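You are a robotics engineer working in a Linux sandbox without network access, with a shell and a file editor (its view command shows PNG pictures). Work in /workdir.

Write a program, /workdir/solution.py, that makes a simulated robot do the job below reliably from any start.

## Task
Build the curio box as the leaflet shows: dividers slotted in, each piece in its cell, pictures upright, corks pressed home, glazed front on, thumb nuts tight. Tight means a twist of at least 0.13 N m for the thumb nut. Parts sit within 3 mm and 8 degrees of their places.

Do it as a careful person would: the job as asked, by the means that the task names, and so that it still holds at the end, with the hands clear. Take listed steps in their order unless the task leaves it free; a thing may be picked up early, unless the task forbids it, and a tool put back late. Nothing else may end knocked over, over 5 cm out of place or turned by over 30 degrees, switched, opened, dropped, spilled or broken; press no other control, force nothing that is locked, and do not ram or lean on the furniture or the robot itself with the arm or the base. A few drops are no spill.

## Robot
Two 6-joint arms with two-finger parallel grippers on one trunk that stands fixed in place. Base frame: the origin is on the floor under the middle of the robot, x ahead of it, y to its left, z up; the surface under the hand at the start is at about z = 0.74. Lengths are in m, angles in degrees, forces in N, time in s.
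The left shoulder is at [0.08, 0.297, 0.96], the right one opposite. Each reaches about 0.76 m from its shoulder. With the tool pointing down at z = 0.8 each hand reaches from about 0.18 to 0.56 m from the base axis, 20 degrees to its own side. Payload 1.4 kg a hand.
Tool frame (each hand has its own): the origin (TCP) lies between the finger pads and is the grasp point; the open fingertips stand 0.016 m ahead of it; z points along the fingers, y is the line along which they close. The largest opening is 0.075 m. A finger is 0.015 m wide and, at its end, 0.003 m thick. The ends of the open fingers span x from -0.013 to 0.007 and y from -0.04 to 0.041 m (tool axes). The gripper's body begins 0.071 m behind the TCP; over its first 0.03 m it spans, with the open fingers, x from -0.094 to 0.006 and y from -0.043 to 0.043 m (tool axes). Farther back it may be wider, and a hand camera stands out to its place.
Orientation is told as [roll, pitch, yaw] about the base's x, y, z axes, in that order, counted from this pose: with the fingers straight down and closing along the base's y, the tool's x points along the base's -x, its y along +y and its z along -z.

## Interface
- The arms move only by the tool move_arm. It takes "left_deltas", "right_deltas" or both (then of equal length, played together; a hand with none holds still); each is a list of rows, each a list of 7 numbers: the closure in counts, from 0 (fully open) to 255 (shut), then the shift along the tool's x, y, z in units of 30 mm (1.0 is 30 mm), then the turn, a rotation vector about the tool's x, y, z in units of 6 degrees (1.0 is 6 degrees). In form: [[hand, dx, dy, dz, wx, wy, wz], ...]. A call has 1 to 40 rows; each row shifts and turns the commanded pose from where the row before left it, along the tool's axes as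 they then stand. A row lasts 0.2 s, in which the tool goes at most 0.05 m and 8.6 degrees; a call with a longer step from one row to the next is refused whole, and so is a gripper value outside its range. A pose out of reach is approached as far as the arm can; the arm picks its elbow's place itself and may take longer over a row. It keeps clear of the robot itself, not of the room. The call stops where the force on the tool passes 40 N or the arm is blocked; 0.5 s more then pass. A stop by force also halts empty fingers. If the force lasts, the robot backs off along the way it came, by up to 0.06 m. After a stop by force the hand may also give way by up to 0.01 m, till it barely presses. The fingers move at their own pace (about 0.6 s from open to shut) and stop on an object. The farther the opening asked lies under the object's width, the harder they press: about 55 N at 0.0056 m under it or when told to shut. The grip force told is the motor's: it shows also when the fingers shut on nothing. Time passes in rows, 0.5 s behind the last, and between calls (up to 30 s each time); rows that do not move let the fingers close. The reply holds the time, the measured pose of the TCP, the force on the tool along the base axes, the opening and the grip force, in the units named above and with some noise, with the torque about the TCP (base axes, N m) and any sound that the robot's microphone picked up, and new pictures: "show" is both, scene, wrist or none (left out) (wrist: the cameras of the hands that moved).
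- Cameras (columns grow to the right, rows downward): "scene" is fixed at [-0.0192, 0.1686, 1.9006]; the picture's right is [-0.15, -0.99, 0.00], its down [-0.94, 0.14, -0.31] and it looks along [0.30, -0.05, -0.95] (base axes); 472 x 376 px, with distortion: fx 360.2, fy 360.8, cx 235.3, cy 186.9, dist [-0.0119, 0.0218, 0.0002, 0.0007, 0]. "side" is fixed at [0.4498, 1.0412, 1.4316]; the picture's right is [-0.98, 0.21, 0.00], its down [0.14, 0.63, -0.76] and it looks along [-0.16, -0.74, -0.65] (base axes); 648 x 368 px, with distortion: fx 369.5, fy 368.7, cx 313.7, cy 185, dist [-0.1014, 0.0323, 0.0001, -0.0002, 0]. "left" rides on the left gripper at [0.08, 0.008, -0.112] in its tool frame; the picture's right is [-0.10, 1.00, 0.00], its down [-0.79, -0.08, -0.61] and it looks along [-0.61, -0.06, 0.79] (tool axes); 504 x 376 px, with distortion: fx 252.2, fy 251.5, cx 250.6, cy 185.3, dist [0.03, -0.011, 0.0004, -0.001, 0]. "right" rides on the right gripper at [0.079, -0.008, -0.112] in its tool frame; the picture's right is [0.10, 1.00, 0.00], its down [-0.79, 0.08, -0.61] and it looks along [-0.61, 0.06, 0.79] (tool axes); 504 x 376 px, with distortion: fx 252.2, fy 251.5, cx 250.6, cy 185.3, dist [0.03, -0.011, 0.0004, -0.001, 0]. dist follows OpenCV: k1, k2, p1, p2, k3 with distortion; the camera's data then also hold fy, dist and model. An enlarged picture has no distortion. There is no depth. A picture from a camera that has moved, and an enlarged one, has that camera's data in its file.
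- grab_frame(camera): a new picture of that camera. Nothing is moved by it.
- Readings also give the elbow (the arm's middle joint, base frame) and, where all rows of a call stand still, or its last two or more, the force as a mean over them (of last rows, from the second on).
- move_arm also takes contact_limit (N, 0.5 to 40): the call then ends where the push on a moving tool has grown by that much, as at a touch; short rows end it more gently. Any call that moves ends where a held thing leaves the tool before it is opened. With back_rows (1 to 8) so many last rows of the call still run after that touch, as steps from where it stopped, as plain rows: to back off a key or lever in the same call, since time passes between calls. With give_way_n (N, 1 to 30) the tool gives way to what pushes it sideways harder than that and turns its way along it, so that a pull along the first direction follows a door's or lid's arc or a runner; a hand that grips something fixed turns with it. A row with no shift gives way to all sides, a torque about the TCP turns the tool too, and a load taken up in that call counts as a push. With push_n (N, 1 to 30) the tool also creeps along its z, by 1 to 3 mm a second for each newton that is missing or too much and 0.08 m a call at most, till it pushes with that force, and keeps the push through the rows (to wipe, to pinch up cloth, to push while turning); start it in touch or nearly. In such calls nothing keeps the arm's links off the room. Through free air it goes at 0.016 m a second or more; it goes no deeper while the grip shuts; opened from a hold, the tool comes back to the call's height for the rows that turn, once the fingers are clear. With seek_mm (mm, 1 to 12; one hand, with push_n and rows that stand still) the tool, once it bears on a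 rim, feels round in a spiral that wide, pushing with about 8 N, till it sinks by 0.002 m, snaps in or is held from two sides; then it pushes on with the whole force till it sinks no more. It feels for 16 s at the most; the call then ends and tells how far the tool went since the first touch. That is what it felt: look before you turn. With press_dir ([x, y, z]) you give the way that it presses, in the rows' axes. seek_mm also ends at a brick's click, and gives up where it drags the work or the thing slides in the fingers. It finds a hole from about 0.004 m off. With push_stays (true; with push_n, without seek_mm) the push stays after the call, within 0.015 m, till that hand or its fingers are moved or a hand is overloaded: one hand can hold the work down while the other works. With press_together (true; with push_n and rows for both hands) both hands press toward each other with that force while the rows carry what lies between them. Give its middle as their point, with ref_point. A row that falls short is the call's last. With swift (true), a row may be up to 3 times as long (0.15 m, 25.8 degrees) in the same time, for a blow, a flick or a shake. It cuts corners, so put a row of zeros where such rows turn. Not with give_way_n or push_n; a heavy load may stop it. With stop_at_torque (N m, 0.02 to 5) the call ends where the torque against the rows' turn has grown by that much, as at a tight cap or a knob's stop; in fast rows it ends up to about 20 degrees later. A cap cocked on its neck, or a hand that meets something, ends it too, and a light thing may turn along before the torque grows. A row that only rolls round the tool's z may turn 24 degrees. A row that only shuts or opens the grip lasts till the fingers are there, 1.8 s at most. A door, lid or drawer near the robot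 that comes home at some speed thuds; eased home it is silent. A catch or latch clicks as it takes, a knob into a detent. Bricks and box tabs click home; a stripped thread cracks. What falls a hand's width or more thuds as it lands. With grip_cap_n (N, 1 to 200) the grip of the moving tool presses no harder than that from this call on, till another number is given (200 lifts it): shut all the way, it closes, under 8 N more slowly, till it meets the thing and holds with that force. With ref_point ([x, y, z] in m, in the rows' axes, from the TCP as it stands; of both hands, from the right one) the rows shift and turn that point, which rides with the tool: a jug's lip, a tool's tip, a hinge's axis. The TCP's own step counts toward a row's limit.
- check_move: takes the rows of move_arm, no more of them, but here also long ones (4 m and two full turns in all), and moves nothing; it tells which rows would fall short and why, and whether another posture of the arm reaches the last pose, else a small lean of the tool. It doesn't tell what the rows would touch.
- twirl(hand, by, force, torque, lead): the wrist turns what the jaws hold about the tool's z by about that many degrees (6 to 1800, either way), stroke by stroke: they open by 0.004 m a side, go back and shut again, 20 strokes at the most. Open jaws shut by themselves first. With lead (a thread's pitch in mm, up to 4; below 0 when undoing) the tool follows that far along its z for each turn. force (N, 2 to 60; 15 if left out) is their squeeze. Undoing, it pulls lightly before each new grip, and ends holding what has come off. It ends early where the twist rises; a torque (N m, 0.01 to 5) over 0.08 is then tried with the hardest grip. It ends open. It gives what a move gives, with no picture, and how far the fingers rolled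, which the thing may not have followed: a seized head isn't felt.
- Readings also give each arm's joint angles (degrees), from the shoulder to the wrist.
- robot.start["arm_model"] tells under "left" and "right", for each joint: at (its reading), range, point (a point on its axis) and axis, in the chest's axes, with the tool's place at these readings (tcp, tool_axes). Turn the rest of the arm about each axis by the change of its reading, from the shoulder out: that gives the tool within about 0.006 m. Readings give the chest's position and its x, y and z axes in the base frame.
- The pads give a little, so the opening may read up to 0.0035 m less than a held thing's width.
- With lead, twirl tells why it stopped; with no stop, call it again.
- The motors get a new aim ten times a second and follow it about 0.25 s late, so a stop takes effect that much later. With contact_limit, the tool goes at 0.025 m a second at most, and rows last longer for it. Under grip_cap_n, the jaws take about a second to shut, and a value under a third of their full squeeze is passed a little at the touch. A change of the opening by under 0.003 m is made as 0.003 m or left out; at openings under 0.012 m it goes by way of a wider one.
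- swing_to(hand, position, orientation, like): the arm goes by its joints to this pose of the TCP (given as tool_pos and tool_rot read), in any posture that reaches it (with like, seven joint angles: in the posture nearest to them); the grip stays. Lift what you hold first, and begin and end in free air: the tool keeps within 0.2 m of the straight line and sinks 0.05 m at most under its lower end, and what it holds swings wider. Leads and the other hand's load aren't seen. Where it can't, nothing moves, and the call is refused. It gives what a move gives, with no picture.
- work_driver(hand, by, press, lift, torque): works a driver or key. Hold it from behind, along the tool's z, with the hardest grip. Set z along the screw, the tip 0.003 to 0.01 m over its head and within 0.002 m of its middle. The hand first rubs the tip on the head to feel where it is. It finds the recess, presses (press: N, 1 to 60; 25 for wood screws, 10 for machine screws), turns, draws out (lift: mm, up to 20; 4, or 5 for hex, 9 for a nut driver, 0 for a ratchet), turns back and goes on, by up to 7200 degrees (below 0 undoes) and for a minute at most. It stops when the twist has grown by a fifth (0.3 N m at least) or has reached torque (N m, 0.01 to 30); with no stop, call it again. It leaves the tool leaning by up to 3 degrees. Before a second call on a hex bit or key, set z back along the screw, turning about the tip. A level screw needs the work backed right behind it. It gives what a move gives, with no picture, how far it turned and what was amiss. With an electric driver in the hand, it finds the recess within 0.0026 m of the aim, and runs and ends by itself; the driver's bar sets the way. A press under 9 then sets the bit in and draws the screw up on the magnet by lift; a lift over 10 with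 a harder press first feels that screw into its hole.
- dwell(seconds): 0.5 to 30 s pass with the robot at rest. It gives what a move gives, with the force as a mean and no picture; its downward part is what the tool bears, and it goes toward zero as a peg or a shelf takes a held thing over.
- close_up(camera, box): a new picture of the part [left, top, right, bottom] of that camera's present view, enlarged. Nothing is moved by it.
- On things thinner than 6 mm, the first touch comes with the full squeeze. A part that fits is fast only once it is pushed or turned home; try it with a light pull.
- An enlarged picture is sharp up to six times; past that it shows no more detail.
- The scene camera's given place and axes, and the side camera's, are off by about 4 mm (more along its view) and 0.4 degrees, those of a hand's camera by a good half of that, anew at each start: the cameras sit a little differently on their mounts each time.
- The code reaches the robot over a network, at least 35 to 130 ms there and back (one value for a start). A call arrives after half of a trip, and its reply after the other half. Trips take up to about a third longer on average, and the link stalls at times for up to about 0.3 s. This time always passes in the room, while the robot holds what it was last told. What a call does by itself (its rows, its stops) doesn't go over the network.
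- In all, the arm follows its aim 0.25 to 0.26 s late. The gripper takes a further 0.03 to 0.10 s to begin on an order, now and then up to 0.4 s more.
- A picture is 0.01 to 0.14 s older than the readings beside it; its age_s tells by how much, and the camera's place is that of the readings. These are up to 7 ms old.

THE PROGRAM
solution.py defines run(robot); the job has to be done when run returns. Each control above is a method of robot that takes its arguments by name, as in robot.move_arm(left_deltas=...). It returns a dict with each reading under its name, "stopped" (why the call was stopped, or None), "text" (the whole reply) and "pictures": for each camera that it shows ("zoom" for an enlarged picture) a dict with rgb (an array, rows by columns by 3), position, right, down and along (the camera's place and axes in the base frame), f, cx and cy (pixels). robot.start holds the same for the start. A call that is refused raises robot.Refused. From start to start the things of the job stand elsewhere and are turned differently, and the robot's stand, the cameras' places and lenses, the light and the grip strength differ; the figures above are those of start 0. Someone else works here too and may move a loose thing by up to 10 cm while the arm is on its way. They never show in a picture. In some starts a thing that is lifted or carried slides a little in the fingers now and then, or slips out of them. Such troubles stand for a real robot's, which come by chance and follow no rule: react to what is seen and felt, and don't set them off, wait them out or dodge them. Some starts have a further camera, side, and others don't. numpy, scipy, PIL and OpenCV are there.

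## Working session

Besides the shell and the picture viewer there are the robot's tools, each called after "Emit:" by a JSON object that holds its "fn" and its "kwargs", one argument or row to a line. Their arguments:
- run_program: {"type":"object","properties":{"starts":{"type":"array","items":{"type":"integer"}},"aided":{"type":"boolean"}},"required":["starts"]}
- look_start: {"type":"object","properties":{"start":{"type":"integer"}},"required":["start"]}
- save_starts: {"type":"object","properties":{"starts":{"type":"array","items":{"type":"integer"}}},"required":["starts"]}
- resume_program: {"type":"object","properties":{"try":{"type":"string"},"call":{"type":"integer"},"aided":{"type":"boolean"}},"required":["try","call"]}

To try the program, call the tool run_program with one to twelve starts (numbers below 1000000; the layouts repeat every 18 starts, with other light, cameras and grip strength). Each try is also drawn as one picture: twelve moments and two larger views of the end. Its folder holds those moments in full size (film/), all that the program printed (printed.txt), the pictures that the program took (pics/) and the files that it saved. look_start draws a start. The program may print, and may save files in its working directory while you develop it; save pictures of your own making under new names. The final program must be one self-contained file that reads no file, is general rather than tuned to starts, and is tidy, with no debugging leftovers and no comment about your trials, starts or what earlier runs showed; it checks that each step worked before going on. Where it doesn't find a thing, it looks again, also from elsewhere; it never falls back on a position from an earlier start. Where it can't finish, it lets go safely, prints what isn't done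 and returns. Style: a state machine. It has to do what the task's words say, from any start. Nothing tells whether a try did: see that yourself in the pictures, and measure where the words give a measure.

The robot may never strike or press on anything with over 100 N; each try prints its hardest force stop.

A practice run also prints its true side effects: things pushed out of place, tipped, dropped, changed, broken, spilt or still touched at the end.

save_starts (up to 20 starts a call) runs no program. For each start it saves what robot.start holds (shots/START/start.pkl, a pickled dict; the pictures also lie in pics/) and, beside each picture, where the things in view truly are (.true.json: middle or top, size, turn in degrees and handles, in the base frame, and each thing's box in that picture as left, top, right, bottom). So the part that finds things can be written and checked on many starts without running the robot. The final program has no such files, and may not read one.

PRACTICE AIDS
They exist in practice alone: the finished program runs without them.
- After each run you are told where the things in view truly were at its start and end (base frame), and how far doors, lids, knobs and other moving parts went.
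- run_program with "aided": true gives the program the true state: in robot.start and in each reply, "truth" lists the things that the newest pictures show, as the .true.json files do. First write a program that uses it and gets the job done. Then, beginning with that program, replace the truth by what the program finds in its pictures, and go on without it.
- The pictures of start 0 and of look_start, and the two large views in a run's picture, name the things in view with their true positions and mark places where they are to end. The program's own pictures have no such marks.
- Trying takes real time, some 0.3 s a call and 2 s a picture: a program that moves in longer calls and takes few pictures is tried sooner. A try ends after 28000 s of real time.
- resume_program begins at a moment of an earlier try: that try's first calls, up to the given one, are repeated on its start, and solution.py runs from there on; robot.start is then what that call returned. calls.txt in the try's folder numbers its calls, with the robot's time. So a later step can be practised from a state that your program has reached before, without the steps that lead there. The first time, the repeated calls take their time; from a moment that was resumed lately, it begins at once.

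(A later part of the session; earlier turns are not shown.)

```bash
cd /workdir; for r in 050 051 052 053 054 055 056 057 058 059 060; do for d in runs/${r}_start*; do [ -f $d/log.txt ] && { n=$(grep -c TROUBLE $d/log.txt); e=$(tail -1 $d/printed.txt | cut -c1-70); [ "$n" != 0 -o "$e" != "The curio box is built." ] && echo "$d $n | $(grep TROUBLE $d/log.txt | cut -c9-70 | sort | uniq -c | tr -s ' ' | tr '\n' ';' | cut -c1-200) | $e"; }; done; done 2>/dev/null | tail -50; cat src/p9_insert.py
```

```text
runs/050_start47 0 |  | Not done: watch block, bee block, fish block, glazed front, thumb nut,
runs/050_start54 11 |  11 cork it doesn't go in; | Not done: cork, red reel, black reel, watch block, bee block, fish blo
runs/050_start57 7 |  6 short divider it doesn't go in; 1 short divider it isn't in its place; | Not done: short divider, blue jar, red jar, green jar, cork, cork, cor
runs/050_start58 11 |  10 green jar it doesn't go in; 1 green jar the jaws haven't shut on it; | Not done: green jar, cork, cork, cork, red reel, black reel, watch blo
runs/050_start59 1 |  1 glazed front the left arm stopped: stopped in row 5 (left hand; | The curio box is built.
runs/050_start60 11 |  10 blue jar it doesn't go in; 1 blue jar the left arm stopped: stopped in row 2 (left hand): t; | Not done: blue jar, red jar, green jar, cork, cork, cork, red reel, bl
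runs/050_start66 3 |  3 watch block it doesn't go in; | The curio box is built.
runs/050_start67 0 |  | Not done: watch block, bee block, fish block, glazed front, thumb nut,
runs/050_start69 0 |  | Not done: watch block, bee block, fish block, glazed front, thumb nut,
runs/051_start47 1 |  1 watch block the hand's camera doesn't show the case where it w; | The curio box is built.
runs/051_start58 1 |  1 cork the left arm stopped: stopped in row 9 (left hand): the a; | Not done: bee block, fish block, glazed front, thumb nut, thumb nut, t
runs/051_start69 1 |  1 fish block it doesn't go in; | The curio box is built.
runs/051_start73 1 |  1 glazed front the hand's camera doesn't show the case where it ; | Not done: glazed front, thumb nut, thumb nut, thumb nut, thumb nut
runs/051_start81 8 |  8 short divider the jaws haven't shut on it; | Not done: short divider, short divider, short divider, blue jar, red j
runs/051_start89 0 |  | Not done: watch block, bee block, fish block, glazed front, thumb nut,
runs/054_start2001 1 |  1 cork the jaws haven't shut on it; | The curio box is built.
runs/054_start2002 0 |  | Not done: short divider, blue jar, red jar, green jar, cork, cork, cor
runs/054_start2003 3 |  1 bee block the hand's camera doesn't show the case where it was; 1 cork it hasn't gone home; 1 cork the right arm stopped: stopped in row 9 (right hand): the; | The curio box is built.
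runs/054_start2004 21 |  21 bee block the left arm stopped: it fell short; | Not done: bee block, fish block, glazed front, thumb nut, thumb nut, t
runs/054_start2005 11 |  10 thumb nut it doesn't go in; 1 thumb nut it isn't seen on its stud; | Not done: thumb nut, thumb nut, thumb nut
runs/054_start2007 21 |  19 long divider it doesn't go in; 1 long divider the hand's camera doesn't show the case where it ; 1 long divider the right arm stopped: stopped in row 8 (right ha; | Not done: long divider, short divider, short divider, short divider, b
runs/056_start2007 4 |  3 long divider the hand is held back; 1 long divider the right arm stopped: stopped in row 24 (right h; | Not done: long divider, short divider, short divider, short divider, b
runs/057_start2007 1 |  1 long divider it doesn't go in; | long divider: it doesn't go in
runs/058_start2007 0 |  | 
runs/059_start2016 0 |  | Not done: red reel, black reel, watch block, bee block, fish block, gl
runs/059_start2017 2 |  2 long divider the left camera doesn't show the case; | The curio box is built.
runs/059_start2020 1 |  1 cork the left arm stopped: stopped in row 9 (left hand): the a; | The curio box is built.
runs/059_start2021 3 |  2 long divider it doesn't go in; 1 long divider the right arm has no free way; | Not done: thumb nut, thumb nut
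runs/060_start2028 1 |  1 short divider it hasn't come along; | The curio box is built.
runs/060_start2029 23 |  22 glazed front the left arm has no free way; 1 red jar sabotage; | Not done: glazed front, thumb nut, thumb nut, thumb nut, thumb nut
runs/060_start2030 1 |  1 long divider it doesn't go in; | The curio box is built.
runs/060_start2033 0 |  | Not done: watch block, bee block, fish block, glazed front, thumb nut,
runs/060_start2036 1 |  1 fish block the right arm stopped: stopped in row 3 (right hand; | The curio box is built.
runs/060_start2037 1 |  1 watch block the left arm stopped: stopped in row 2 (left hand); | Not done: watch block, bee block, fish block, glazed front, thumb nut,
runs/060_start2039 3 |  3 cork the right arm stopped: stopped in row 9 (right hand): the; | The curio box is built.


# ---------------------------------------------------------------------------------------------
# Feeding a held part into its place

class Insertion:
    """Guides a held part by sight. Poses called `relative` are told from the part's goal.

    For a large part, the other arm is the `helper`: its camera shows from the side how the part hangs in the fingers.
    """
    SPOTS = np.array([(0, 0, 0), (-0.8, 0, 0), (0.8, 0, 0), (0, -0.7, 0), (0, 0.7, 0), (-1.6, 0, 0), (1.6, 0, 0)])
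    RISE = 6

    def __init__(self, bench, arm, helper, part, held, goal):
        self.bench, self.arm, self.helper, self.part, self.held, self.goal = bench, arm, helper, part, held, goal
        self.depth, self.bias, self.tool = part.entry - part.goal[2, 3], np.zeros(6), arm.pose
        self.fixes = {}

    def tool_at(self, relative):
        return self.goal @ relative @ inv(self.held)

    def helper_pose(self, terrain):
        """The pose from which the other hand has the best view of the part, clear of the working arm."""
        arm, helper, part = self.arm, self.helper, self.part
        busy = cKDTree(np.vstack([body_points(arm, arm.angles(self.tool_at(at(z=z)))) for z in (0, 0.04, 0.09)]))
        marks = apply(raised(self.goal, self.depth), part.outline[::1 + len(part.outline) // 60])
        holder = (self.tool_at(at(z=self.depth)), arm.hand()[1] + [WRIST, CAMERA])
        face = self.goal[:3, 1] if part.kind == "divider" else UP
        options = []
        for yaw, lean, distance, row in itertools.product(np.arange(0, 131, 15) * np.sign(SHOULDER[arm.side][1]),
                                                          (0, 12, 24, 36, 48), (0.29, 0.33, 0.38), (-0.15, -0.36)):
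            pose = looking_at(helper, marks.mean(0), pointing(yaw * DEG, lean * DEG), distance, row)
            q, camera = helper.angles(pose), pose @ helper.calibration.mounts[helper.side]
            if helper.slack(q) < 6 * DEG or camera[0, 3] < 0.15:
                continue
            body = body_points(helper, q)
            if terrain.clearance(body - UP * 0.02, 12) and busy.query(body[::3])[0].min() > 0.085 + 0.01 * min(part.tries, 3):
                local, rays = apply(inv(camera), marks), marks - camera[:3, 3]
                seen = np.mean((np.abs(local[:, :2] / local[:, 2:]) < [0.93, 0.7]).all(1)
                               & (cast([holder, helper.hand(pose)], camera[:3, 3], rays)[1] > 1))
                options.append((seen**2 * min(abs(unit(rays.mean(0)) @ face), 0.55) / distance**0.5, pose))
        note("helper", len(options), max([o[0] for o in options] + [0]))  #D
        return max(options, key=lambda option: option[0])[1] if options else None

    def sight(self, arm, hiding):
        """Like the bench's sight. Where the camera is too low to show the case, the last correction holds."""
        picture, tool = self.bench.sight(arm, hiding, self.fixes.get(arm))
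        self.fixes[arm] = tool @ inv(arm.pose)
        return picture, tool

    def look(self, wide=False):
        """The part's relative pose."""
        picture, self.tool = self.sight(self.arm, [(self.arm.pose @ self.held, self.part.bulk)])
        if not self.part.small:
            self.fit_large(picture, wide)
        elif wide:
            pose = self.tool @ self.held
            fit = self.bench.close_fit(self.arm, picture, self.tool, self.part, pose, [0.002, 0.0005, 0.002, 0.01, 0.03, 0.01])
            note("  in hand", fit.score, inv(self.tool) @ fit.pose @ inv(self.held))  #D
            if fit.score > 0.6 and np.abs(apply(fit.pose, self.part.points) - apply(pose, self.part.points)).max() > 1.2 * MM:
                self.held = inv(self.tool) @ fit.pose
        relative = inv(self.goal) @ self.tool @ self.held
        note("  look", relative, self.bench.score, self.arm.force)  #D
        return relative

    def fit_large(self, picture, wide):
        """Measures how a large part hangs in the fingers."""
        bench, part, tool = self.bench, self.part, self.tool
        pictures, holder = [picture], (tool, self.arm.hand()[1] + [CAMERA])
        scenery = [TABLE, (bench.case, bench.marks()), holder]
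        if self.helper:
            side, stand = self.sight(self.helper, [holder, (tool @ self.held, part.bulk)])
            pictures.insert(0, close_up(bench.robot, self.helper.side, side, part.around(tool @ self.held, [1.1, 1.1, 1.4])))
            scenery.append(self.helper.hand(stand))

        def fitted(pose, **search):
            return Fit(pictures, pose, part.solids, scenery, [0.004, 0.0005, 0.004, 0.01, 0.05, 0.004], axes=tool,
                       blind=part.kind == "divider", **search)

        def turned(angles):
            return [tool @ at(z=0.012) @ frame(rot_y(angle * DEG)) @ at(z=-0.012) @ held for angle in angles]

        held = part.pinched(self.held, self.held[1, :3].round())
        fit = fitted(tool @ held)
        if wide or fit.score < 0.7:
            fit = max(fit, fitted(tool @ held, reach=14, variants=turned(range(-12, 13, 2))), key=lambda fit: fit.score)
        if part.kind == "divider" and fit.score < 0.62:
            tipped = [fitted(pose, reach=30) for pose in turned(range(-54, 55, 3))]
            fit = max([fit] + [other for other in tipped if other.score > 0.56 + 1.5 / (other.count + 1) ** 0.5], key=lambda fit: fit.score)
        if part.kind == "divider" and fit.score < 0.88:
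            slid = [fitted(fit.pose @ at(x * MM)) for x in (-9, -6, -3, 3, 6, 9)]
            fit = max([fit] + [other for other in slid if other.score > fit.score + 0.02], key=lambda fit: fit.score)
        note("  large", fit.score, fit.count, inv(tool) @ fit.pose @ inv(self.held))  #D
        DEV["fit"] = fit  #D
        if fit.score < 0.6: keep("large", pictures[0], fit, scenery)  #D
        if fit.score > (0.55 if part.kind == "divider" else 0.45):
            self.held = inv(tool) @ fit.pose

    def straighten(self):
        """Measures the part in the fingers. A divider that has tipped in them is set on the rim, which turns it back."""
        held, slope = self.held, self.look(wide=True)[2, 0]
        if self.part.kind == "divider" and abs(slope) > 0.18:
            hover, rest = self.arm.aim, self.goal @ at(-np.sign(slope) * 0.025, 0.008, self.depth - 0.005) @ inv(held)
            self.arm.line(raised(hover, 0.04), raised(rest, 0.08))
            self.arm.line(rest, step=8 * MM, pause=2)
            self.arm.line(raised(rest, 0.04), hover, pause=2)
            self.look(wide=True)

    def align(self, wanted, probes, tolerance):
        """Comes down again and again, learning the arm's error, till the probes are where `wanted` puts them."""
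        rounds = [(1.0, 0.01)] * (not self.bias.any()) + [(gain, 0) for gain in (0.8, 0.6, 0.5, 0.5, 0.4, 0.4, 0.4)]
        for gain, height in rounds:
            target = raised(self.tool_at(wanted), height)
            self.arm.come_down(target, self.bias)
            reached = self.look()
            if norm((self.tool - target)[:3, 3]) > 0.03:
                raise Trouble("the hand is held back")
            if (np.abs(apply(reached, probes) - apply(wanted, probes)) < np.multiply(tolerance, MM)).all():
                break
            self.bias += (self.arm.angles(target) - self.arm.angles(self.tool)) * gain
        return reached

    def command(self, poses):
        self.arm.swing(*(self.arm.angles(self.tool_at(relative)) + self.bias for relative in poses))

    def drop_in(self):
        """Lowers the part into its seat, starting a little elsewhere each time it bears on the rim. Tells whether it is in."""
        arm, kind = self.arm, self.part.kind
        probes = np.array([(x, y, 0) for x, y in {"front": STUDS, "block": [(-15, -20), (15, 20)]}.get(kind, [(0, 0)])]) * MM

        def height():
            offsets = apply(self.look(), probes) - probes
            return offsets[:, 2].max() if np.abs(offsets[:, :2]).max() < 3.2 * MM else np.inf

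        ahead, entered = rot_z(yaw_of(inv(self.held) @ frame(DOWN))), max(self.depth - 2 * MM, self.depth / 2)
        for x, y, _ in self.SPOTS * MM @ ahead.T:
            reached = self.align(at(x, y, self.depth + 4.5 * MM), probes, (0.5, 0.45, 2) if len(probes) == 1 else (0.65, 0.65, 2.5))
            arm.sink(reached[2, 3] - self.depth + 4.5 * MM)
            now = height()
            if now > entered:
                arm.wiggle(2 * MM, 1)
                now = height()
            for depth, limit in ((self.depth, 1.7), (2 * MM, 2.6), (3 * MM, 2.6)) if now < entered else ():
                arm.sink(depth, 4)
                arm.wiggle(2 * MM, 1)
                if height() < min(limit * MM, entered):
                    return True
            if kind == "block" and 0.8 * MM < abs(now - self.depth) < 2.5 * MM:
                self.rest_on_rim(now)
            arm.line(raised(self.tool_at(at(x, y, self.depth)), 0.012), step=10 * MM)
        return False

    def rest_on_rim(self, height):
        """Corrects the part's distance from the camera, as it bears on the rim of its seat and seems to be at this height."""
        ray = self.held[:3, 3] - self.arm.calibration.mounts[self.arm.side][:3, 3]
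        self.held = shifted(self.held, ray * 0.8 * (self.depth - height) / (self.tool[2, :3] @ ray))

    def slot_in(self):
        """Feeds a divider in, first the end near the hand, then the other one. Tells whether it is down."""
        grip, half = inv(self.held), self.part.points[:, 0].max()
        end = np.sign(grip[0, 3] if abs(grip[0, 3]) > 0.012 else grip[0, 0])
        ends = np.array([[end * half, 0, 0], [-end * half, 0, 0]])

        def posed(height, rise, near=0.0, far=0.0, back=0.0):
            """The near end at a height over the rim, the far end higher, each of them aside, and both drawn back (all in mm)."""
            turn = rot_z(end * (near - far) * MM / 2 / half) @ rot_y(end * rise * MM / 2 / half)
            return at(end * (half + back * MM), near * MM, self.depth + height * MM) @ frame(turn) @ at(-end * half)

        def offsets():
            """How far each end is from the mouth of its groove, in mm."""
            return (apply(self.look(), ends) - ends - UP * self.depth) / MM

        def enters(index, aside):
            """Lowers one end into its groove, and moves it to and fro where it bears on the rim."""
            height, back = (-4, 0) if index == 0 else (-6 - self.RISE, 1.5)
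            self.command([posed(height + above, self.RISE, aside, aside, back) for above in (4, 2, 0)])
            for amount in (3, 6, 9, 0):
                now = offsets()[:index + 1]
                if now[index, 2] < -1.5 - 1.3 * index or not amount:
                    return now[index, 2] < -1.5 and (np.abs(now[:, :2]) < 2.2).all()
                self.command([posed(height, self.RISE, aside + way * amount * (1 - index), aside + way * amount * (1 + index / 2),
                                    back + index * amount / 3) for way in (0.5, 1, 1, 0, -0.5, -1, -1, 0, 0.5, 0)])

        def slides_down():
            """Pushes it down level, unless one end hangs back."""
            height = -5 - self.RISE / 2
            for _ in range(8):
                self.command([posed(height - step, 0) for step in (4, 8, 12)])
                now = offsets()[:, 2]
                if np.ptp(now) > 16:
                    break
                if now.mean() > height - 2:
                    if now.max() < 4 - self.depth / MM:
                        return True
                    self.arm.wiggle(2 * MM)
                height = now.mean()
            return False

        for aside in (0, 0.5, -0.5):
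            self.align(posed(4, self.RISE, aside, aside), ends, [(0.8, 0.45, 2), (3, 0.8, 3)])
            if enters(0, aside) and enters(1, aside) and slides_down():
                return True
            self.command([posed(height, self.RISE, aside, aside) for height in (-6, 0, 6, 12)])
        return False
```

```bash
cd /workdir; rm -rf dev/src_ctx19a; cp -r src dev/src_ctx19a; cat dev/config.json; df -h /workdir | tail -1
```

```text
{"max": 120}
/dev/vda        252G   23G   59G  28% /
```

Emit:
{"fn": "run_program", "kwargs": {
  "starts": [2040,2041,2042,2043,2044,2045,2046,2047,2048,2049,2050,2051],
  "aided": true
}}

```text
start 2040: the program ran to its end; ended at 2273 s after 1946 calls; force stops 0; side effects: none; picture: runs/061_start2040/film.png
truly, at the start (base frame, m): black curio case middle [0.343, 0.214, 0.769], turned -85.0 degrees; long divider middle [0.501, -0.095, 0.762], turned -90.0 degrees; short divider middle [0.467, -0.015, 0.762], turned -90.0 degrees; short divider middle [0.467, -0.175, 0.762], turned -90.0 degrees; short divider middle [0.433, -0.095, 0.762], turned -90.0 degrees; red pigment jar middle [0.377, 0.028, 0.751], turned 142.0 degrees; blue pigment jar middle [0.327, -0.203, 0.751], turned 104.0 degrees; green pigment jar middle [0.327, -0.024, 0.751], turned 175.0 degrees; red cotton reel middle [0.241, -0.226, 0.755], turned -54.0 degrees; black cotton reel middle [0.279, -0.134, 0.755], turned -147.0 degrees; fish picture block middle [0.595, -0.056, 0.753], turned -6.0 degrees; bee picture block middle [0.224, -0.14, 0.753], turned -173.0 degrees; watch picture block middle [0.26, -0.014, 0.753], turned 81.0 degrees; glazed front middle [0.266, 0.565, 0.753], turned -92.0 degrees; cork stopper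 middle [0.224, 0.138, 0.748], turned 109.0 degrees; cork stopper middle [0.244, 0.035, 0.748], turned 34.0 degrees
truly, at the end (base frame, m): black curio case middle [0.342, 0.215, 0.769], turned -87.0 degrees; long divider middle [0.342, 0.215, 0.764], turned -87.0 degrees; short divider middle [0.338, 0.279, 0.764], turned 3.0 degrees; short divider middle [0.345, 0.151, 0.764], turned -177.0 degrees; short divider middle [0.342, 0.215, 0.764], turned 3.0 degrees; red pigment jar middle [0.308, 0.245, 0.758], turned -169.0 degrees; blue pigment jar middle [0.369, 0.313, 0.758], turned 92.0 degrees; green pigment jar middle [0.379, 0.121, 0.758], turned -136.0 degrees; red cotton reel middle [0.376, 0.185, 0.761], turned 40.0 degrees; black cotton reel middle [0.315, 0.118, 0.761], turned -145.0 degrees; fish picture block middle [0.312, 0.182, 0.759], turned -87.0 degrees; bee picture block middle [0.373, 0.249, 0.759], turned -87.0 degrees; watch picture block middle [0.305, 0.309, 0.759], turned -87.0 degrees; glazed front middle [0.343, 0.215, 0.796], turned 93.0 degrees; cork stopper middle [0.369, 0.313, 0.772], turned 110.0 degrees; cork stopper middle [0.308, 0.245, 0.772], turned 22.0 degrees
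The curio box is built.

start 2041: the program ran to its end; ended at 2643 s after 2365 calls; force stops 0; side effects: none; picture: runs/061_start2041/film.png
truly, at the start (base frame, m): black curio case middle [0.479, 0.217, 0.769], turned -95.0 degrees; long divider middle [0.655, -0.14, 0.762], turned -90.0 degrees; short divider middle [0.621, -0.06, 0.762], turned -90.0 degrees; short divider middle [0.622, -0.22, 0.762], turned -90.0 degrees; short divider middle [0.587, -0.14, 0.762], turned -90.0 degrees; red pigment jar middle [0.365, -0.069, 0.751], turned 28.0 degrees; blue pigment jar middle [0.346, -0.127, 0.751], turned 101.0 degrees; green pigment jar middle [0.44, -0.015, 0.751], turned -49.0 degrees; red cotton reel middle [0.358, -0.227, 0.755], turned 104.0 degrees; black cotton reel middle [0.341, -0.177, 0.755], turned 132.0 degrees; fish picture block middle [0.518, -0.024, 0.753], turned -41.0 degrees; bee picture block middle [0.423, -0.16, 0.753], turned 23.0 degrees; watch picture block middle [0.414, -0.299, 0.753], turned 20.0 degrees; glazed front middle [0.421, 0.538, 0.753], turned -84.0 degrees; cork stopper middle [0.513, -0.255, 0.748], turned 47.0 degrees; cork stopper middle [0.351, 0.342, 0.748], turned 38.0 degrees
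truly, at the end (base frame, m): black curio case middle [0.471, 0.218, 0.769], turned -97.0 degrees; long divider middle [0.471, 0.218, 0.764], turned -97.0 degrees; short divider middle [0.463, 0.155, 0.764], turned 173.0 degrees; short divider middle [0.471, 0.218, 0.764], turned 173.0 degrees; short divider middle [0.479, 0.282, 0.764], turned 173.0 degrees; red pigment jar middle [0.444, 0.254, 0.758], turned 80.0 degrees; blue pigment jar middle [0.515, 0.31, 0.758], turned 154.0 degrees; green pigment jar middle [0.491, 0.119, 0.758], turned -11.0 degrees; red cotton reel middle [0.498, 0.183, 0.761], turned 153.0 degrees; black cotton reel middle [0.428, 0.127, 0.761], turned -161.0 degrees; fish picture block middle [0.436, 0.191, 0.759], turned -97.0 degrees; bee picture block middle [0.507, 0.246, 0.759], turned -97.0 degrees; watch picture block middle [0.452, 0.317, 0.759], turned -97.0 degrees; glazed front middle [0.472, 0.219, 0.796], turned 83.0 degrees; cork stopper middle [0.491, 0.119, 0.772], turned 99.0 degrees; cork stopper middle [0.515, 0.31, 0.772], turned 29.0 degrees
The curio box is built.

start 2042: the program ran to its end; ended at 2401 s after 2080 calls; force stops 0; side effects: none; picture: runs/061_start2042/film.png
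truly, at the start (base frame, m): black curio case middle [0.46, 0.093, 0.769], turned -90.0 degrees; long divider middle [0.592, -0.258, 0.762], turned -90.0 degrees; short divider middle [0.558, -0.178, 0.762], turned -90.0 degrees; short divider middle [0.559, -0.338, 0.762], turned -90.0 degrees; short divider middle [0.524, -0.258, 0.762], turned -90.0 degrees; red pigment jar middle [0.309, -0.145, 0.751], turned -19.0 degrees; blue pigment jar middle [0.349, 0.019, 0.751], turned 40.0 degrees; green pigment jar middle [0.704, -0.291, 0.751], turned 153.0 degrees; red cotton reel middle [0.462, -0.099, 0.755], turned 127.0 degrees; black cotton reel middle [0.426, -0.322, 0.755], turned 146.0 degrees; fish picture block middle [0.659, -0.142, 0.753], turned 99.0 degrees; bee picture block middle [0.39, -0.178, 0.753], turned -150.0 degrees; watch picture block middle [0.358, -0.322, 0.753], turned 20.0 degrees; glazed front middle [0.382, 0.416, 0.753], turned -94.0 degrees; cork stopper middle [0.322, -0.203, 0.748], turned -156.0 degrees; cork stopper middle [0.428, -0.45, 0.748], turned 138.0 degrees
truly, at the end (base frame, m): black curio case middle [0.447, 0.096, 0.769], turned -94.0 degrees; long divider middle [0.447, 0.096, 0.764], turned -94.0 degrees; short divider middle [0.451, 0.159, 0.764], turned 176.0 degrees; short divider middle [0.443, 0.032, 0.764], turned -4.0 degrees; short divider middle [0.447, 0.096, 0.764], turned 176.0 degrees; red pigment jar middle [0.418, 0.13, 0.758], turned 53.0 degrees; blue pigment jar middle [0.486, 0.189, 0.758], turned 51.0 degrees; green pigment jar middle [0.473, -0.001, 0.758], turned 150.0 degrees; red cotton reel middle [0.477, 0.062, 0.761], turned -176.0 degrees; black cotton reel middle [0.409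, 0.002, 0.761], turned 131.0 degrees; fish picture block middle [0.414, 0.066, 0.759], turned -94.0 degrees; bee picture block middle [0.482, 0.126, 0.759], turned -94.0 degrees; watch picture block middle [0.422, 0.193, 0.759], turned -94.0 degrees; glazed front middle [0.447, 0.096, 0.796], turned 86.0 degrees; cork stopper middle [0.486, 0.189, 0.772], turned -97.0 degrees; cork stopper middle [0.418, 0.13, 0.772], turned -120.0 degrees
The curio box is built.

start 2043: the program ran to its end; ended at 2858 s after 2403 calls; force stops 0; side effects: none; picture: runs/061_start2043/film.png
truly, at the start (base frame, m): black curio case middle [0.481, 0.041, 0.769], turned -93.0 degrees; long divider middle [0.67, -0.317, 0.762], turned -82.0 degrees; short divider middle [0.626, -0.243, 0.762], turned -82.0 degrees; short divider middle [0.647, -0.401, 0.762], turned -82.0 degrees; short divider middle [0.603, -0.326, 0.762], turned -82.0 degrees; red pigment jar middle [0.435, -0.22, 0.751], turned 112.0 degrees; blue pigment jar middle [0.375, -0.282, 0.751], turned -143.0 degrees; green pigment jar middle [0.38, -0.457, 0.751], turned 46.0 degrees; red cotton reel middle [0.319, -0.386, 0.755], turned 46.0 degrees; black cotton reel middle [0.516, -0.352, 0.755], turned -49.0 degrees; fish picture block middle [0.356, -0.158, 0.753], turned -43.0 degrees; bee picture block middle [0.382, -0.372, 0.753], turned -117.0 degrees; watch picture block middle [0.353, -0.075, 0.753], turned 0.0 degrees; glazed front middle [0.44, 0.357, 0.753], turned -94.0 degrees; cork stopper middle [0.484, -0.188, 0.748], turned 72.0 degrees; cork stopper middle [0.354, 0.002, 0.748], turned -158.0 degrees
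truly, at the end (base frame, m): black curio case middle [0.478, 0.04, 0.769], turned -92.0 degrees; long divider middle [0.479, 0.04, 0.764], turned -92.0 degrees; short divider middle [0.479, 0.04, 0.764], turned 178.0 degrees; short divider middle [0.481, 0.104, 0.764], turned 178.0 degrees; short divider middle [0.476, -0.024, 0.764], turned 178.0 degrees; red pigment jar middle [0.448, 0.074, 0.758], turned -175.0 degrees; blue pigment jar middle [0.515, 0.135, 0.758], turned -54.0 degrees; green pigment jar middle [0.506, -0.057, 0.758], turned 73.0 degrees; red cotton reel middle [0.509, 0.007, 0.761], turned 163.0 degrees; black cotton reel middle [0.443, -0.054, 0.761], turned -51.0 degrees; fish picture block middle [0.445, 0.009, 0.759], turned -92.0 degrees; bee picture block middle [0.512, 0.071, 0.759], turned -92.0 degrees; watch picture block middle [0.451, 0.137, 0.759], turned -92.0 degrees; glazed front middle [0.479, 0.04, 0.796], turned 88.0 degrees; cork stopper middle [0.506, -0.057, 0.772], turned 84.0 degrees; cork stopper middle [0.515, 0.135, 0.772], turned -133.0 degrees
The curio box is built.

start 2044: the program ran to its end; ended at 2407 s after 2186 calls; force stops 0; side effects: none; picture: runs/061_start2044/film.png
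truly, at the start (base frame, m): black curio case middle [0.37, 0.099, 0.769], turned -90.0 degrees; long divider middle [0.551, -0.245, 0.762], turned -90.0 degrees; short divider middle [0.517, -0.165, 0.762], turned -90.0 degrees; short divider middle [0.517, -0.325, 0.762], turned -90.0 degrees; short divider middle [0.483, -0.245, 0.762], turned -90.0 degrees; red pigment jar middle [0.319, -0.108, 0.751], turned -110.0 degrees; blue pigment jar middle [0.608, -0.168, 0.751], turned 140.0 degrees; green pigment jar middle [0.379, -0.076, 0.751], turned 79.0 degrees; red cotton reel middle [0.238, -0.337, 0.755], turned 163.0 degrees; black cotton reel middle [0.628, -0.252, 0.755], turned -171.0 degrees; fish picture block middle [0.283, -0.431, 0.753], turned -95.0 degrees; bee picture block middle [0.363, -0.267, 0.753], turned -24.0 degrees; watch picture block middle [0.298, -0.271, 0.753], turned -77.0 degrees; glazed front middle [0.304, 0.406, 0.753], turned -93.0 degrees; cork stopper middle [0.254, 0.134, 0.748], turned -153.0 degrees; cork stopper middle [0.403, -0.121, 0.748], turned 175.0 degrees
truly, at the end (base frame, m): black curio case middle [0.373, 0.1, 0.769], turned -89.0 degrees; long divider middle [0.374, 0.1, 0.764], turned -89.0 degrees; short divider middle [0.373, 0.164, 0.764], turned -179.0 degrees; short divider middle [0.374, 0.037, 0.764], turned -179.0 degrees; short divider middle [0.374, 0.1, 0.764], turned -179.0 degrees; red pigment jar middle [0.342, 0.132, 0.758], turned -34.0 degrees; blue pigment jar middle [0.405, 0.197, 0.758], turned -143.0 degrees; green pigment jar middle [0.406, 0.004, 0.758], turned 95.0 degrees; red cotton reel middle [0.405, 0.069, 0.761], turned -31.0 degrees; black cotton reel middle [0.342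, 0.004, 0.761], turned -79.0 degrees; fish picture block middle [0.341, 0.068, 0.759], turned -89.0 degrees; bee picture block middle [0.404, 0.133, 0.759], turned -89.0 degrees; watch picture block middle [0.341, 0.196, 0.759], turned -89.0 degrees; glazed front middle [0.374, 0.1, 0.796], turned 90.0 degrees; cork stopper middle [0.405, 0.197, 0.772], turned -92.0 degrees; cork stopper middle [0.342, 0.132, 0.772], turned -140.0 degrees
long divider: it doesn't go in
long divider: it doesn't go in
The curio box is built.

start 2045: the program ran to its end; ended at 2306 s after 1997 calls; force stops 0; side effects: none; picture: runs/061_start2045/film.png
truly, at the start (base frame, m): black curio case middle [0.384, 0.129, 0.769], turned -91.0 degrees; long divider middle [0.561, -0.233, 0.762], turned -89.0 degrees; short divider middle [0.526, -0.154, 0.762], turned -89.0 degrees; short divider middle [0.528, -0.314, 0.762], turned -89.0 degrees; short divider middle [0.493, -0.234, 0.762], turned -89.0 degrees; red pigment jar middle [0.263, 0.266, 0.751], turned -52.0 degrees; blue pigment jar middle [0.397, -0.352, 0.751], turned 60.0 degrees; green pigment jar middle [0.384, -0.081, 0.751], turned -3.0 degrees; red cotton reel middle [0.301, -0.177, 0.755], turned -61.0 degrees; black cotton reel middle [0.423, -0.294, 0.755], turned 72.0 degrees; fish picture block middle [0.435, -0.056, 0.753], turned -177.0 degrees; bee picture block middle [0.328, -0.247, 0.753], turned 150.0 degrees; watch picture block middle [0.266, 0.019, 0.753], turned -80.0 degrees; glazed front middle [0.318, 0.461, 0.753], turned -84.0 degrees; cork stopper middle [0.249, 0.17, 0.748], turned 129.0 degrees; cork stopper middle [0.383, -0.163, 0.748], turned -6.0 degrees
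truly, at the end (base frame, m): black curio case middle [0.387, 0.132, 0.769], turned -91.0 degrees; long divider middle [0.387, 0.132, 0.764], turned -91.0 degrees; short divider middle [0.388, 0.196, 0.764], turned 179.0 degrees; short divider middle [0.386, 0.068, 0.764], turned 179.0 degrees; short divider middle [0.387, 0.132, 0.764], turned 179.0 degrees; blue pigment jar middle [0.421, 0.228, 0.758], turned 101.0 degrees; green pigment jar middle [0.418, 0.036, 0.758], turned 42.0 degrees; red cotton reel middle [0.419, 0.1, 0.761], turned -49.0 degrees; black cotton reel middle [0.353, 0.037, 0.761], turned 160.0 degrees; fish picture block middle [0.355, 0.1, 0.759], turned -91.0 degrees; bee picture block middle [0.42, 0.164, 0.759], turned -91.0 degrees; watch picture block middle [0.357, 0.229, 0.759], turned -91.0 degrees; glazed front middle [0.388, 0.133, 0.796], turned 89.0 degrees; cork stopper middle [0.421, 0.228, 0.772], turned 127.0 degrees; cork stopper middle [0.418, 0.036, 0.772], turned 19.0 degrees; cork stopper middle [0.356, 0.165, 0.772], turned 104.0 degrees
The curio box is built.

start 2046: the program ran to its end; ended at 2388 s after 2207 calls; force stops 0; side effects: none; picture: runs/061_start2046/film.png
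truly, at the start (base frame, m): black curio case middle [0.482, 0.132, 0.769], turned -93.0 degrees; long divider middle [0.66, -0.22, 0.762], turned -88.0 degrees; short divider middle [0.624, -0.141, 0.762], turned -88.0 degrees; short divider middle [0.629, -0.301, 0.762], turned -88.0 degrees; short divider middle [0.592, -0.222, 0.762], turned -88.0 degrees; red pigment jar middle [0.416, -0.267, 0.751], turned 21.0 degrees; blue pigment jar middle [0.342, 0.013, 0.751], turned 167.0 degrees; green pigment jar middle [0.401, -0.188, 0.751], turned -118.0 degrees; red cotton reel middle [0.445, -0.322, 0.755], turned -151.0 degrees; black cotton reel middle [0.528, -0.104, 0.755], turned 174.0 degrees; fish picture block middle [0.353, -0.093, 0.753], turned -146.0 degrees; bee picture block middle [0.755, -0.199, 0.753], turned -73.0 degrees; watch picture block middle [0.417, -0.386, 0.753], turned 102.0 degrees; glazed front middle [0.423, 0.454, 0.753], turned -88.0 degrees; cork stopper middle [0.355, 0.109, 0.748], turned -152.0 degrees; cork stopper middle [0.351, -0.216, 0.748], turned -36.0 degrees
truly, at the end (base frame, m): black curio case middle [0.48, 0.135, 0.769], turned -94.0 degrees; long divider middle [0.48, 0.135, 0.764], turned -94.0 degrees; short divider middle [0.476, 0.071, 0.764], turned 176.0 degrees; short divider middle [0.48, 0.135, 0.764], turned 176.0 degrees; short divider middle [0.484, 0.199, 0.764], turned 176.0 degrees; red pigment jar middle [0.451, 0.169, 0.758], turned 47.0 degrees; blue pigment jar middle [0.518, 0.229, 0.758], turned -138.0 degrees; green pigment jar middle [0.506, 0.038, 0.758], turned 177.0 degrees; red cotton reel middle [0.51, 0.102, 0.761], turned -110.0 degrees; black cotton reel middle [0.442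, 0.041, 0.761], turned -129.0 degrees; fish picture block middle [0.447, 0.105, 0.759], turned -93.0 degrees; bee picture block middle [0.514, 0.165, 0.759], turned -94.0 degrees; watch picture block middle [0.455, 0.233, 0.759], turned -94.0 degrees; glazed front middle [0.48, 0.136, 0.796], turned 87.0 degrees; cork stopper middle [0.518, 0.229, 0.772], turned -126.0 degrees; cork stopper middle [0.506, 0.038, 0.772], turned -69.0 degrees
The curio box is built.

start 2047: the program ran to its end; ended at 2372 s after 2153 calls; force stops 0; side effects: none; picture: runs/061_start2047/film.png
truly, at the start (base frame, m): black curio case middle [0.356, 0.094, 0.769], turned 89.0 degrees; long divider middle [0.469, -0.264, 0.762], turned -91.0 degrees; short divider middle [0.437, -0.183, 0.762], turned -91.0 degrees; short divider middle [0.433, -0.343, 0.762], turned -91.0 degrees; short divider middle [0.401, -0.262, 0.762], turned -91.0 degrees; red pigment jar middle [0.227, -0.252, 0.751], turned -71.0 degrees; blue pigment jar middle [0.193, 0.077, 0.751], turned 60.0 degrees; green pigment jar middle [0.195, -0.312, 0.751], turned -144.0 degrees; red cotton reel middle [0.296, -0.207, 0.755], turned -125.0 degrees; black cotton reel middle [0.539, -0.253, 0.755], turned -1.0 degrees; fish picture block middle [0.326, -0.109, 0.753], turned 56.0 degrees; bee picture block middle [0.278, -0.329, 0.753], turned -49.0 degrees; watch picture block middle [0.579, -0.169, 0.753], turned 68.0 degrees; glazed front middle [0.267, 0.403, 0.753], turned -93.0 degrees; cork stopper middle [0.233, -0.049, 0.748], turned -78.0 degrees; cork stopper middle [0.224, -0.097, 0.748], turned 15.0 degrees
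truly, at the end (base frame, m): black curio case middle [0.352, 0.097, 0.769], turned 86.0 degrees; long divider middle [0.352, 0.097, 0.764], turned -94.0 degrees; short divider middle [0.357, 0.161, 0.764], turned 176.0 degrees; short divider middle [0.347, 0.034, 0.764], turned 176.0 degrees; red pigment jar middle [0.382, 0.063, 0.758], turned -167.0 degrees; blue pigment jar middle [0.313, 0.005, 0.758], turned 145.0 degrees; green pigment jar middle [0.328, 0.196, 0.758], turned -28.0 degrees; red cotton reel middle [0.323, 0.132, 0.761], turned -115.0 degrees; black cotton reel middle [0.392, 0.191, 0.761], turned 84.0 degrees; fish picture block middle [0.387, 0.127, 0.759], turned 85.0 degrees; bee picture block middle [0.318, 0.068, 0.759], turned 86.0 degrees; watch picture block middle [0.377, 0.0, 0.759], turned 86.0 degrees; glazed front middle [0.353, 0.097, 0.796], turned 85.0 degrees; cork stopper middle [0.328, 0.196, 0.772], turned -114.0 degrees; cork stopper middle [0.313, 0.005, 0.772], turned 25.0 degrees; cork stopper middle [0.382, 0.063, 0.772], turned 22.0 degrees
The curio box is built.

start 2048: the program ran to its end; ended at 2513 s after 2197 calls; force stops 0; side effects: none; picture: runs/061_start2048/film.png
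truly, at the start (base frame, m): black curio case middle [0.436, 0.075, 0.769], turned 99.0 degrees; long divider middle [0.598, -0.294, 0.762], turned -91.0 degrees; short divider middle [0.566, -0.213, 0.762], turned -91.0 degrees; short divider middle [0.563, -0.373, 0.762], turned -91.0 degrees; short divider middle [0.53, -0.293, 0.762], turned -91.0 degrees; red pigment jar middle [0.398, -0.16, 0.751], turned -144.0 degrees; blue pigment jar middle [0.302, 0.078, 0.751], turned -151.0 degrees; green pigment jar middle [0.386, -0.416, 0.751], turned -27.0 degrees; red cotton reel middle [0.419, -0.216, 0.755], turned -43.0 degrees; black cotton reel middle [0.295, -0.32, 0.755], turned 39.0 degrees; fish picture block middle [0.371, -0.299, 0.753], turned 15.0 degrees; bee picture block middle [0.291, -0.221, 0.753], turned -157.0 degrees; watch picture block middle [0.427, -0.29, 0.753], turned -83.0 degrees; glazed front middle [0.395, 0.434, 0.753], turned -88.0 degrees; cork stopper middle [0.355, -0.215, 0.748], turned 101.0 degrees; cork stopper middle [0.298, -0.014, 0.748], turned -52.0 degrees
truly, at the end (base frame, m): black curio case middle [0.438, 0.073, 0.769], turned 98.0 degrees; long divider middle [0.438, 0.073, 0.764], turned -82.0 degrees; short divider middle [0.438, 0.073, 0.764], turned -172.0 degrees; short divider middle [0.447, 0.01, 0.764], turned 8.0 degrees; short divider middle [0.429, 0.136, 0.764], turned -172.0 degrees; red pigment jar middle [0.475, 0.046, 0.758], turned -164.0 degrees; blue pigment jar middle [0.42, -0.026, 0.758], turned 142.0 degrees; green pigment jar middle [0.393, 0.164, 0.758], turned 25.0 degrees; red cotton reel middle [0.401, 0.1, 0.761], turned -35.0 degrees; black cotton reel middle [0.456,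 0.173, 0.761], turned 122.0 degrees; fish picture block middle [0.465, 0.11, 0.759], turned 98.0 degrees; bee picture block middle [0.41, 0.037, 0.759], turned 98.0 degrees; watch picture block middle [0.483, -0.017, 0.759], turned 98.0 degrees; glazed front middle [0.439, 0.072, 0.796], turned 98.0 degrees; cork stopper middle [0.42, -0.026, 0.772], turned 123.0 degrees; cork stopper middle [0.475, 0.046, 0.772], turned -13.0 degrees
The curio box is built.

start 2049: the program ran to its end; ended at 2507 s after 2133 calls; force stops 0; side effects: none; picture: runs/061_start2049/film.png
truly, at the start (base frame, m): black curio case middle [0.416, 0.081, 0.769], turned -99.0 degrees; long divider middle [0.59, -0.3, 0.762], turned -87.0 degrees; short divider middle [0.553, -0.222, 0.762], turned -87.0 degrees; short divider middle [0.56, -0.382, 0.762], turned -87.0 degrees; short divider middle [0.522, -0.303, 0.762], turned -87.0 degrees; red pigment jar middle [0.354, -0.27, 0.751], turned 24.0 degrees; blue pigment jar middle [0.651, -0.148, 0.751], turned 75.0 degrees; green pigment jar middle [0.43, -0.442, 0.751], turned -26.0 degrees; red cotton reel middle [0.292, -0.328, 0.755], turned -157.0 degrees; black cotton reel middle [0.444, -0.286, 0.755], turned -115.0 degrees; fish picture block middle [0.427, -0.179, 0.753], turned 80.0 degrees; bee picture block middle [0.668, -0.218, 0.753], turned 126.0 degrees; watch picture block middle [0.366, -0.181, 0.753], turned 177.0 degrees; glazed front middle [0.348, 0.433, 0.753], turned -91.0 degrees; cork stopper middle [0.283, 0.049, 0.748], turned 145.0 degrees; cork stopper middle [0.286, -0.45, 0.748], turned -180.0 degrees
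truly, at the end (base frame, m): black curio case middle [0.411, 0.082, 0.769], turned -100.0 degrees; long divider middle [0.411, 0.082, 0.764], turned 80.0 degrees; short divider middle [0.4, 0.019, 0.764], turned 170.0 degrees; short divider middle [0.422, 0.145, 0.764], turned -10.0 degrees; short divider middle [0.411, 0.082, 0.764], turned -10.0 degrees; red pigment jar middle [0.385, 0.119, 0.758], turned 104.0 degrees; blue pigment jar middle [0.46, 0.171, 0.758], turned 139.0 degrees; green pigment jar middle [0.427, -0.018, 0.758], turned 85.0 degrees; red cotton reel middle [0.437, 0.045, 0.761], turned -15.0 degrees; black cotton reel middle [0.364, -0.007, 0.761], turned -123.0 degrees; fish picture block middle [0.375, 0.056, 0.759], turned -100.0 degrees; bee picture block middle [0.449, 0.108, 0.759], turned -99.0 degrees; watch picture block middle [0.396, 0.181, 0.759], turned -100.0 degrees; glazed front middle [0.412, 0.082, 0.796], turned 80.0 degrees; cork stopper middle [0.46, 0.171, 0.772], turned 168.0 degrees; cork stopper middle [0.427, -0.018, 0.772], turned -96.0 degrees
The curio box is built.

start 2050: the program ran to its end; ended at 3319 s after 2974 calls; force stops 0; side effects: none; picture: runs/061_start2050/film.png
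truly, at the start (base frame, m): black curio case middle [0.485, 0.021, 0.769], turned -84.0 degrees; long divider middle [0.642, -0.321, 0.762], turned -89.0 degrees; short divider middle [0.607, -0.242, 0.762], turned -89.0 degrees; short divider middle [0.609, -0.402, 0.762], turned -89.0 degrees; short divider middle [0.574, -0.322, 0.762], turned -89.0 degrees; red pigment jar middle [0.501, -0.167, 0.751], turned -129.0 degrees; blue pigment jar middle [0.753, -0.404, 0.751], turned 83.0 degrees; green pigment jar middle [0.437, -0.294, 0.751], turned -27.0 degrees; red cotton reel middle [0.418, -0.225, 0.755], turned -122.0 degrees; black cotton reel middle [0.389, -0.337, 0.755], turned -178.0 degrees; fish picture block middle [0.365, -0.052, 0.753], turned 10.0 degrees; bee picture block middle [0.751, -0.232, 0.753], turned -161.0 degrees; watch picture block middle [0.414, -0.399, 0.753], turned -118.0 degrees; glazed front middle [0.44, 0.349, 0.753], turned -86.0 degrees; cork stopper middle [0.362, 0.105, 0.748], turned 36.0 degrees; cork stopper middle [0.37, -0.108, 0.748], turned 19.0 degrees
truly, at the end (base frame, m): black curio case middle [0.493, 0.062, 0.769], turned -98.0 degrees; long divider middle [0.493, 0.062, 0.764], turned 82.0 degrees; short divider middle [0.493, 0.062, 0.764], turned -8.0 degrees; short divider middle [0.484, -0.002, 0.764], turned -8.0 degrees; short divider middle [0.502, 0.125, 0.764], turned -8.0 degrees; red pigment jar middle [0.466, 0.098, 0.758], turned -79.0 degrees; blue pigment jar middle [0.538, 0.152, 0.758], turned 153.0 degrees; green pigment jar middle [0.512, -0.037, 0.758], turned -37.0 degrees; red cotton reel middle [0.521, 0.026, 0.761], turned 169.0 degrees; black cotton reel middle [0.449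, -0.029, 0.761], turned -171.0 degrees; fish picture block middle [0.457, 0.035, 0.759], turned -97.0 degrees; bee picture block middle [0.529, 0.089, 0.759], turned -98.0 degrees; watch picture block middle [0.475, 0.161, 0.759], turned -98.0 degrees; glazed front middle [0.494, 0.062, 0.796], turned 82.0 degrees; cork stopper middle [0.538, 0.152, 0.772], turned 43.0 degrees; cork stopper middle [0.466, 0.098, 0.772], turned 41.0 degrees
long divider: it doesn't go in
long divider: it doesn't go in
long divider: it doesn't go in
long divider: it doesn't go in
cork: the jaws haven't shut on it
cork: the right arm stopped: stopped in row 9 (right hand): the arm was blocked (hand on something outside); the commanded pose is now the measured one
The curio box is built.

start 2051: the program ran to its end; ended at 2787 s after 2354 calls; force stops 0; side effects: none; picture: runs/061_start2051/film.png
truly, at the start (base frame, m): black curio case middle [0.48, 0.125, 0.769], turned -89.0 degrees; long divider middle [0.651, -0.195, 0.762], turned -90.0 degrees; short divider middle [0.617, -0.115, 0.762], turned -90.0 degrees; short divider middle [0.617, -0.275, 0.762], turned -90.0 degrees; short divider middle [0.583, -0.195, 0.762], turned -90.0 degrees; red pigment jar middle [0.371, -0.031, 0.751], turned 69.0 degrees; blue pigment jar middle [0.366, -0.106, 0.751], turned -175.0 degrees; green pigment jar middle [0.365, 0.03, 0.751], turned 134.0 degrees; red cotton reel middle [0.4, -0.214, 0.755], turned -140.0 degrees; black cotton reel middle [0.48, -0.343, 0.755], turned 164.0 degrees; fish picture block middle [0.716, -0.329, 0.753], turned -158.0 degrees; bee picture block middle [0.454, -0.275, 0.753], turned -103.0 degrees; watch picture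 block middle [0.755, -0.119, 0.753], turned 147.0 degrees; glazed front middle [0.417, 0.466, 0.753], turned -86.0 degrees; cork stopper middle [0.351, 0.091, 0.748], turned 147.0 degrees; cork stopper middle [0.338, -0.239, 0.748], turned -5.0 degrees
truly, at the end (base frame, m): black curio case middle [0.474, 0.127, 0.769], turned -92.0 degrees; long divider middle [0.474, 0.127, 0.764], turned -92.0 degrees; short divider middle [0.472, 0.063, 0.764], turned 178.0 degrees; short divider middle [0.474, 0.127, 0.764], turned 178.0 degrees; short divider middle [0.476, 0.191, 0.764], turned 178.0 degrees; red pigment jar middle [0.443, 0.161, 0.758], turned 127.0 degrees; blue pigment jar middle [0.51, 0.222, 0.758], turned -117.0 degrees; green pigment jar middle [0.502, 0.03, 0.758], turned 161.0 degrees; red cotton reel middle [0.505, 0.094, 0.761], turned -69.0 degrees; black cotton reel middle [0.438, 0.033, 0.761], turned 162.0 degrees; fish picture block middle [0.441, 0.097, 0.759], turned -92.0 degrees; bee picture block middle [0.507, 0.158, 0.759], turned -92.0 degrees; watch picture block middle [0.446, 0.223, 0.759], turned -92.0 degrees; glazed front middle [0.475, 0.127, 0.796], turned 88.0 degrees; cork stopper middle [0.51, 0.222, 0.772], turned 173.0 degrees; cork stopper middle [0.502, 0.03, 0.772], turned -33.0 degrees
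thumb nut: it doesn't go in
The curio box is built.
```

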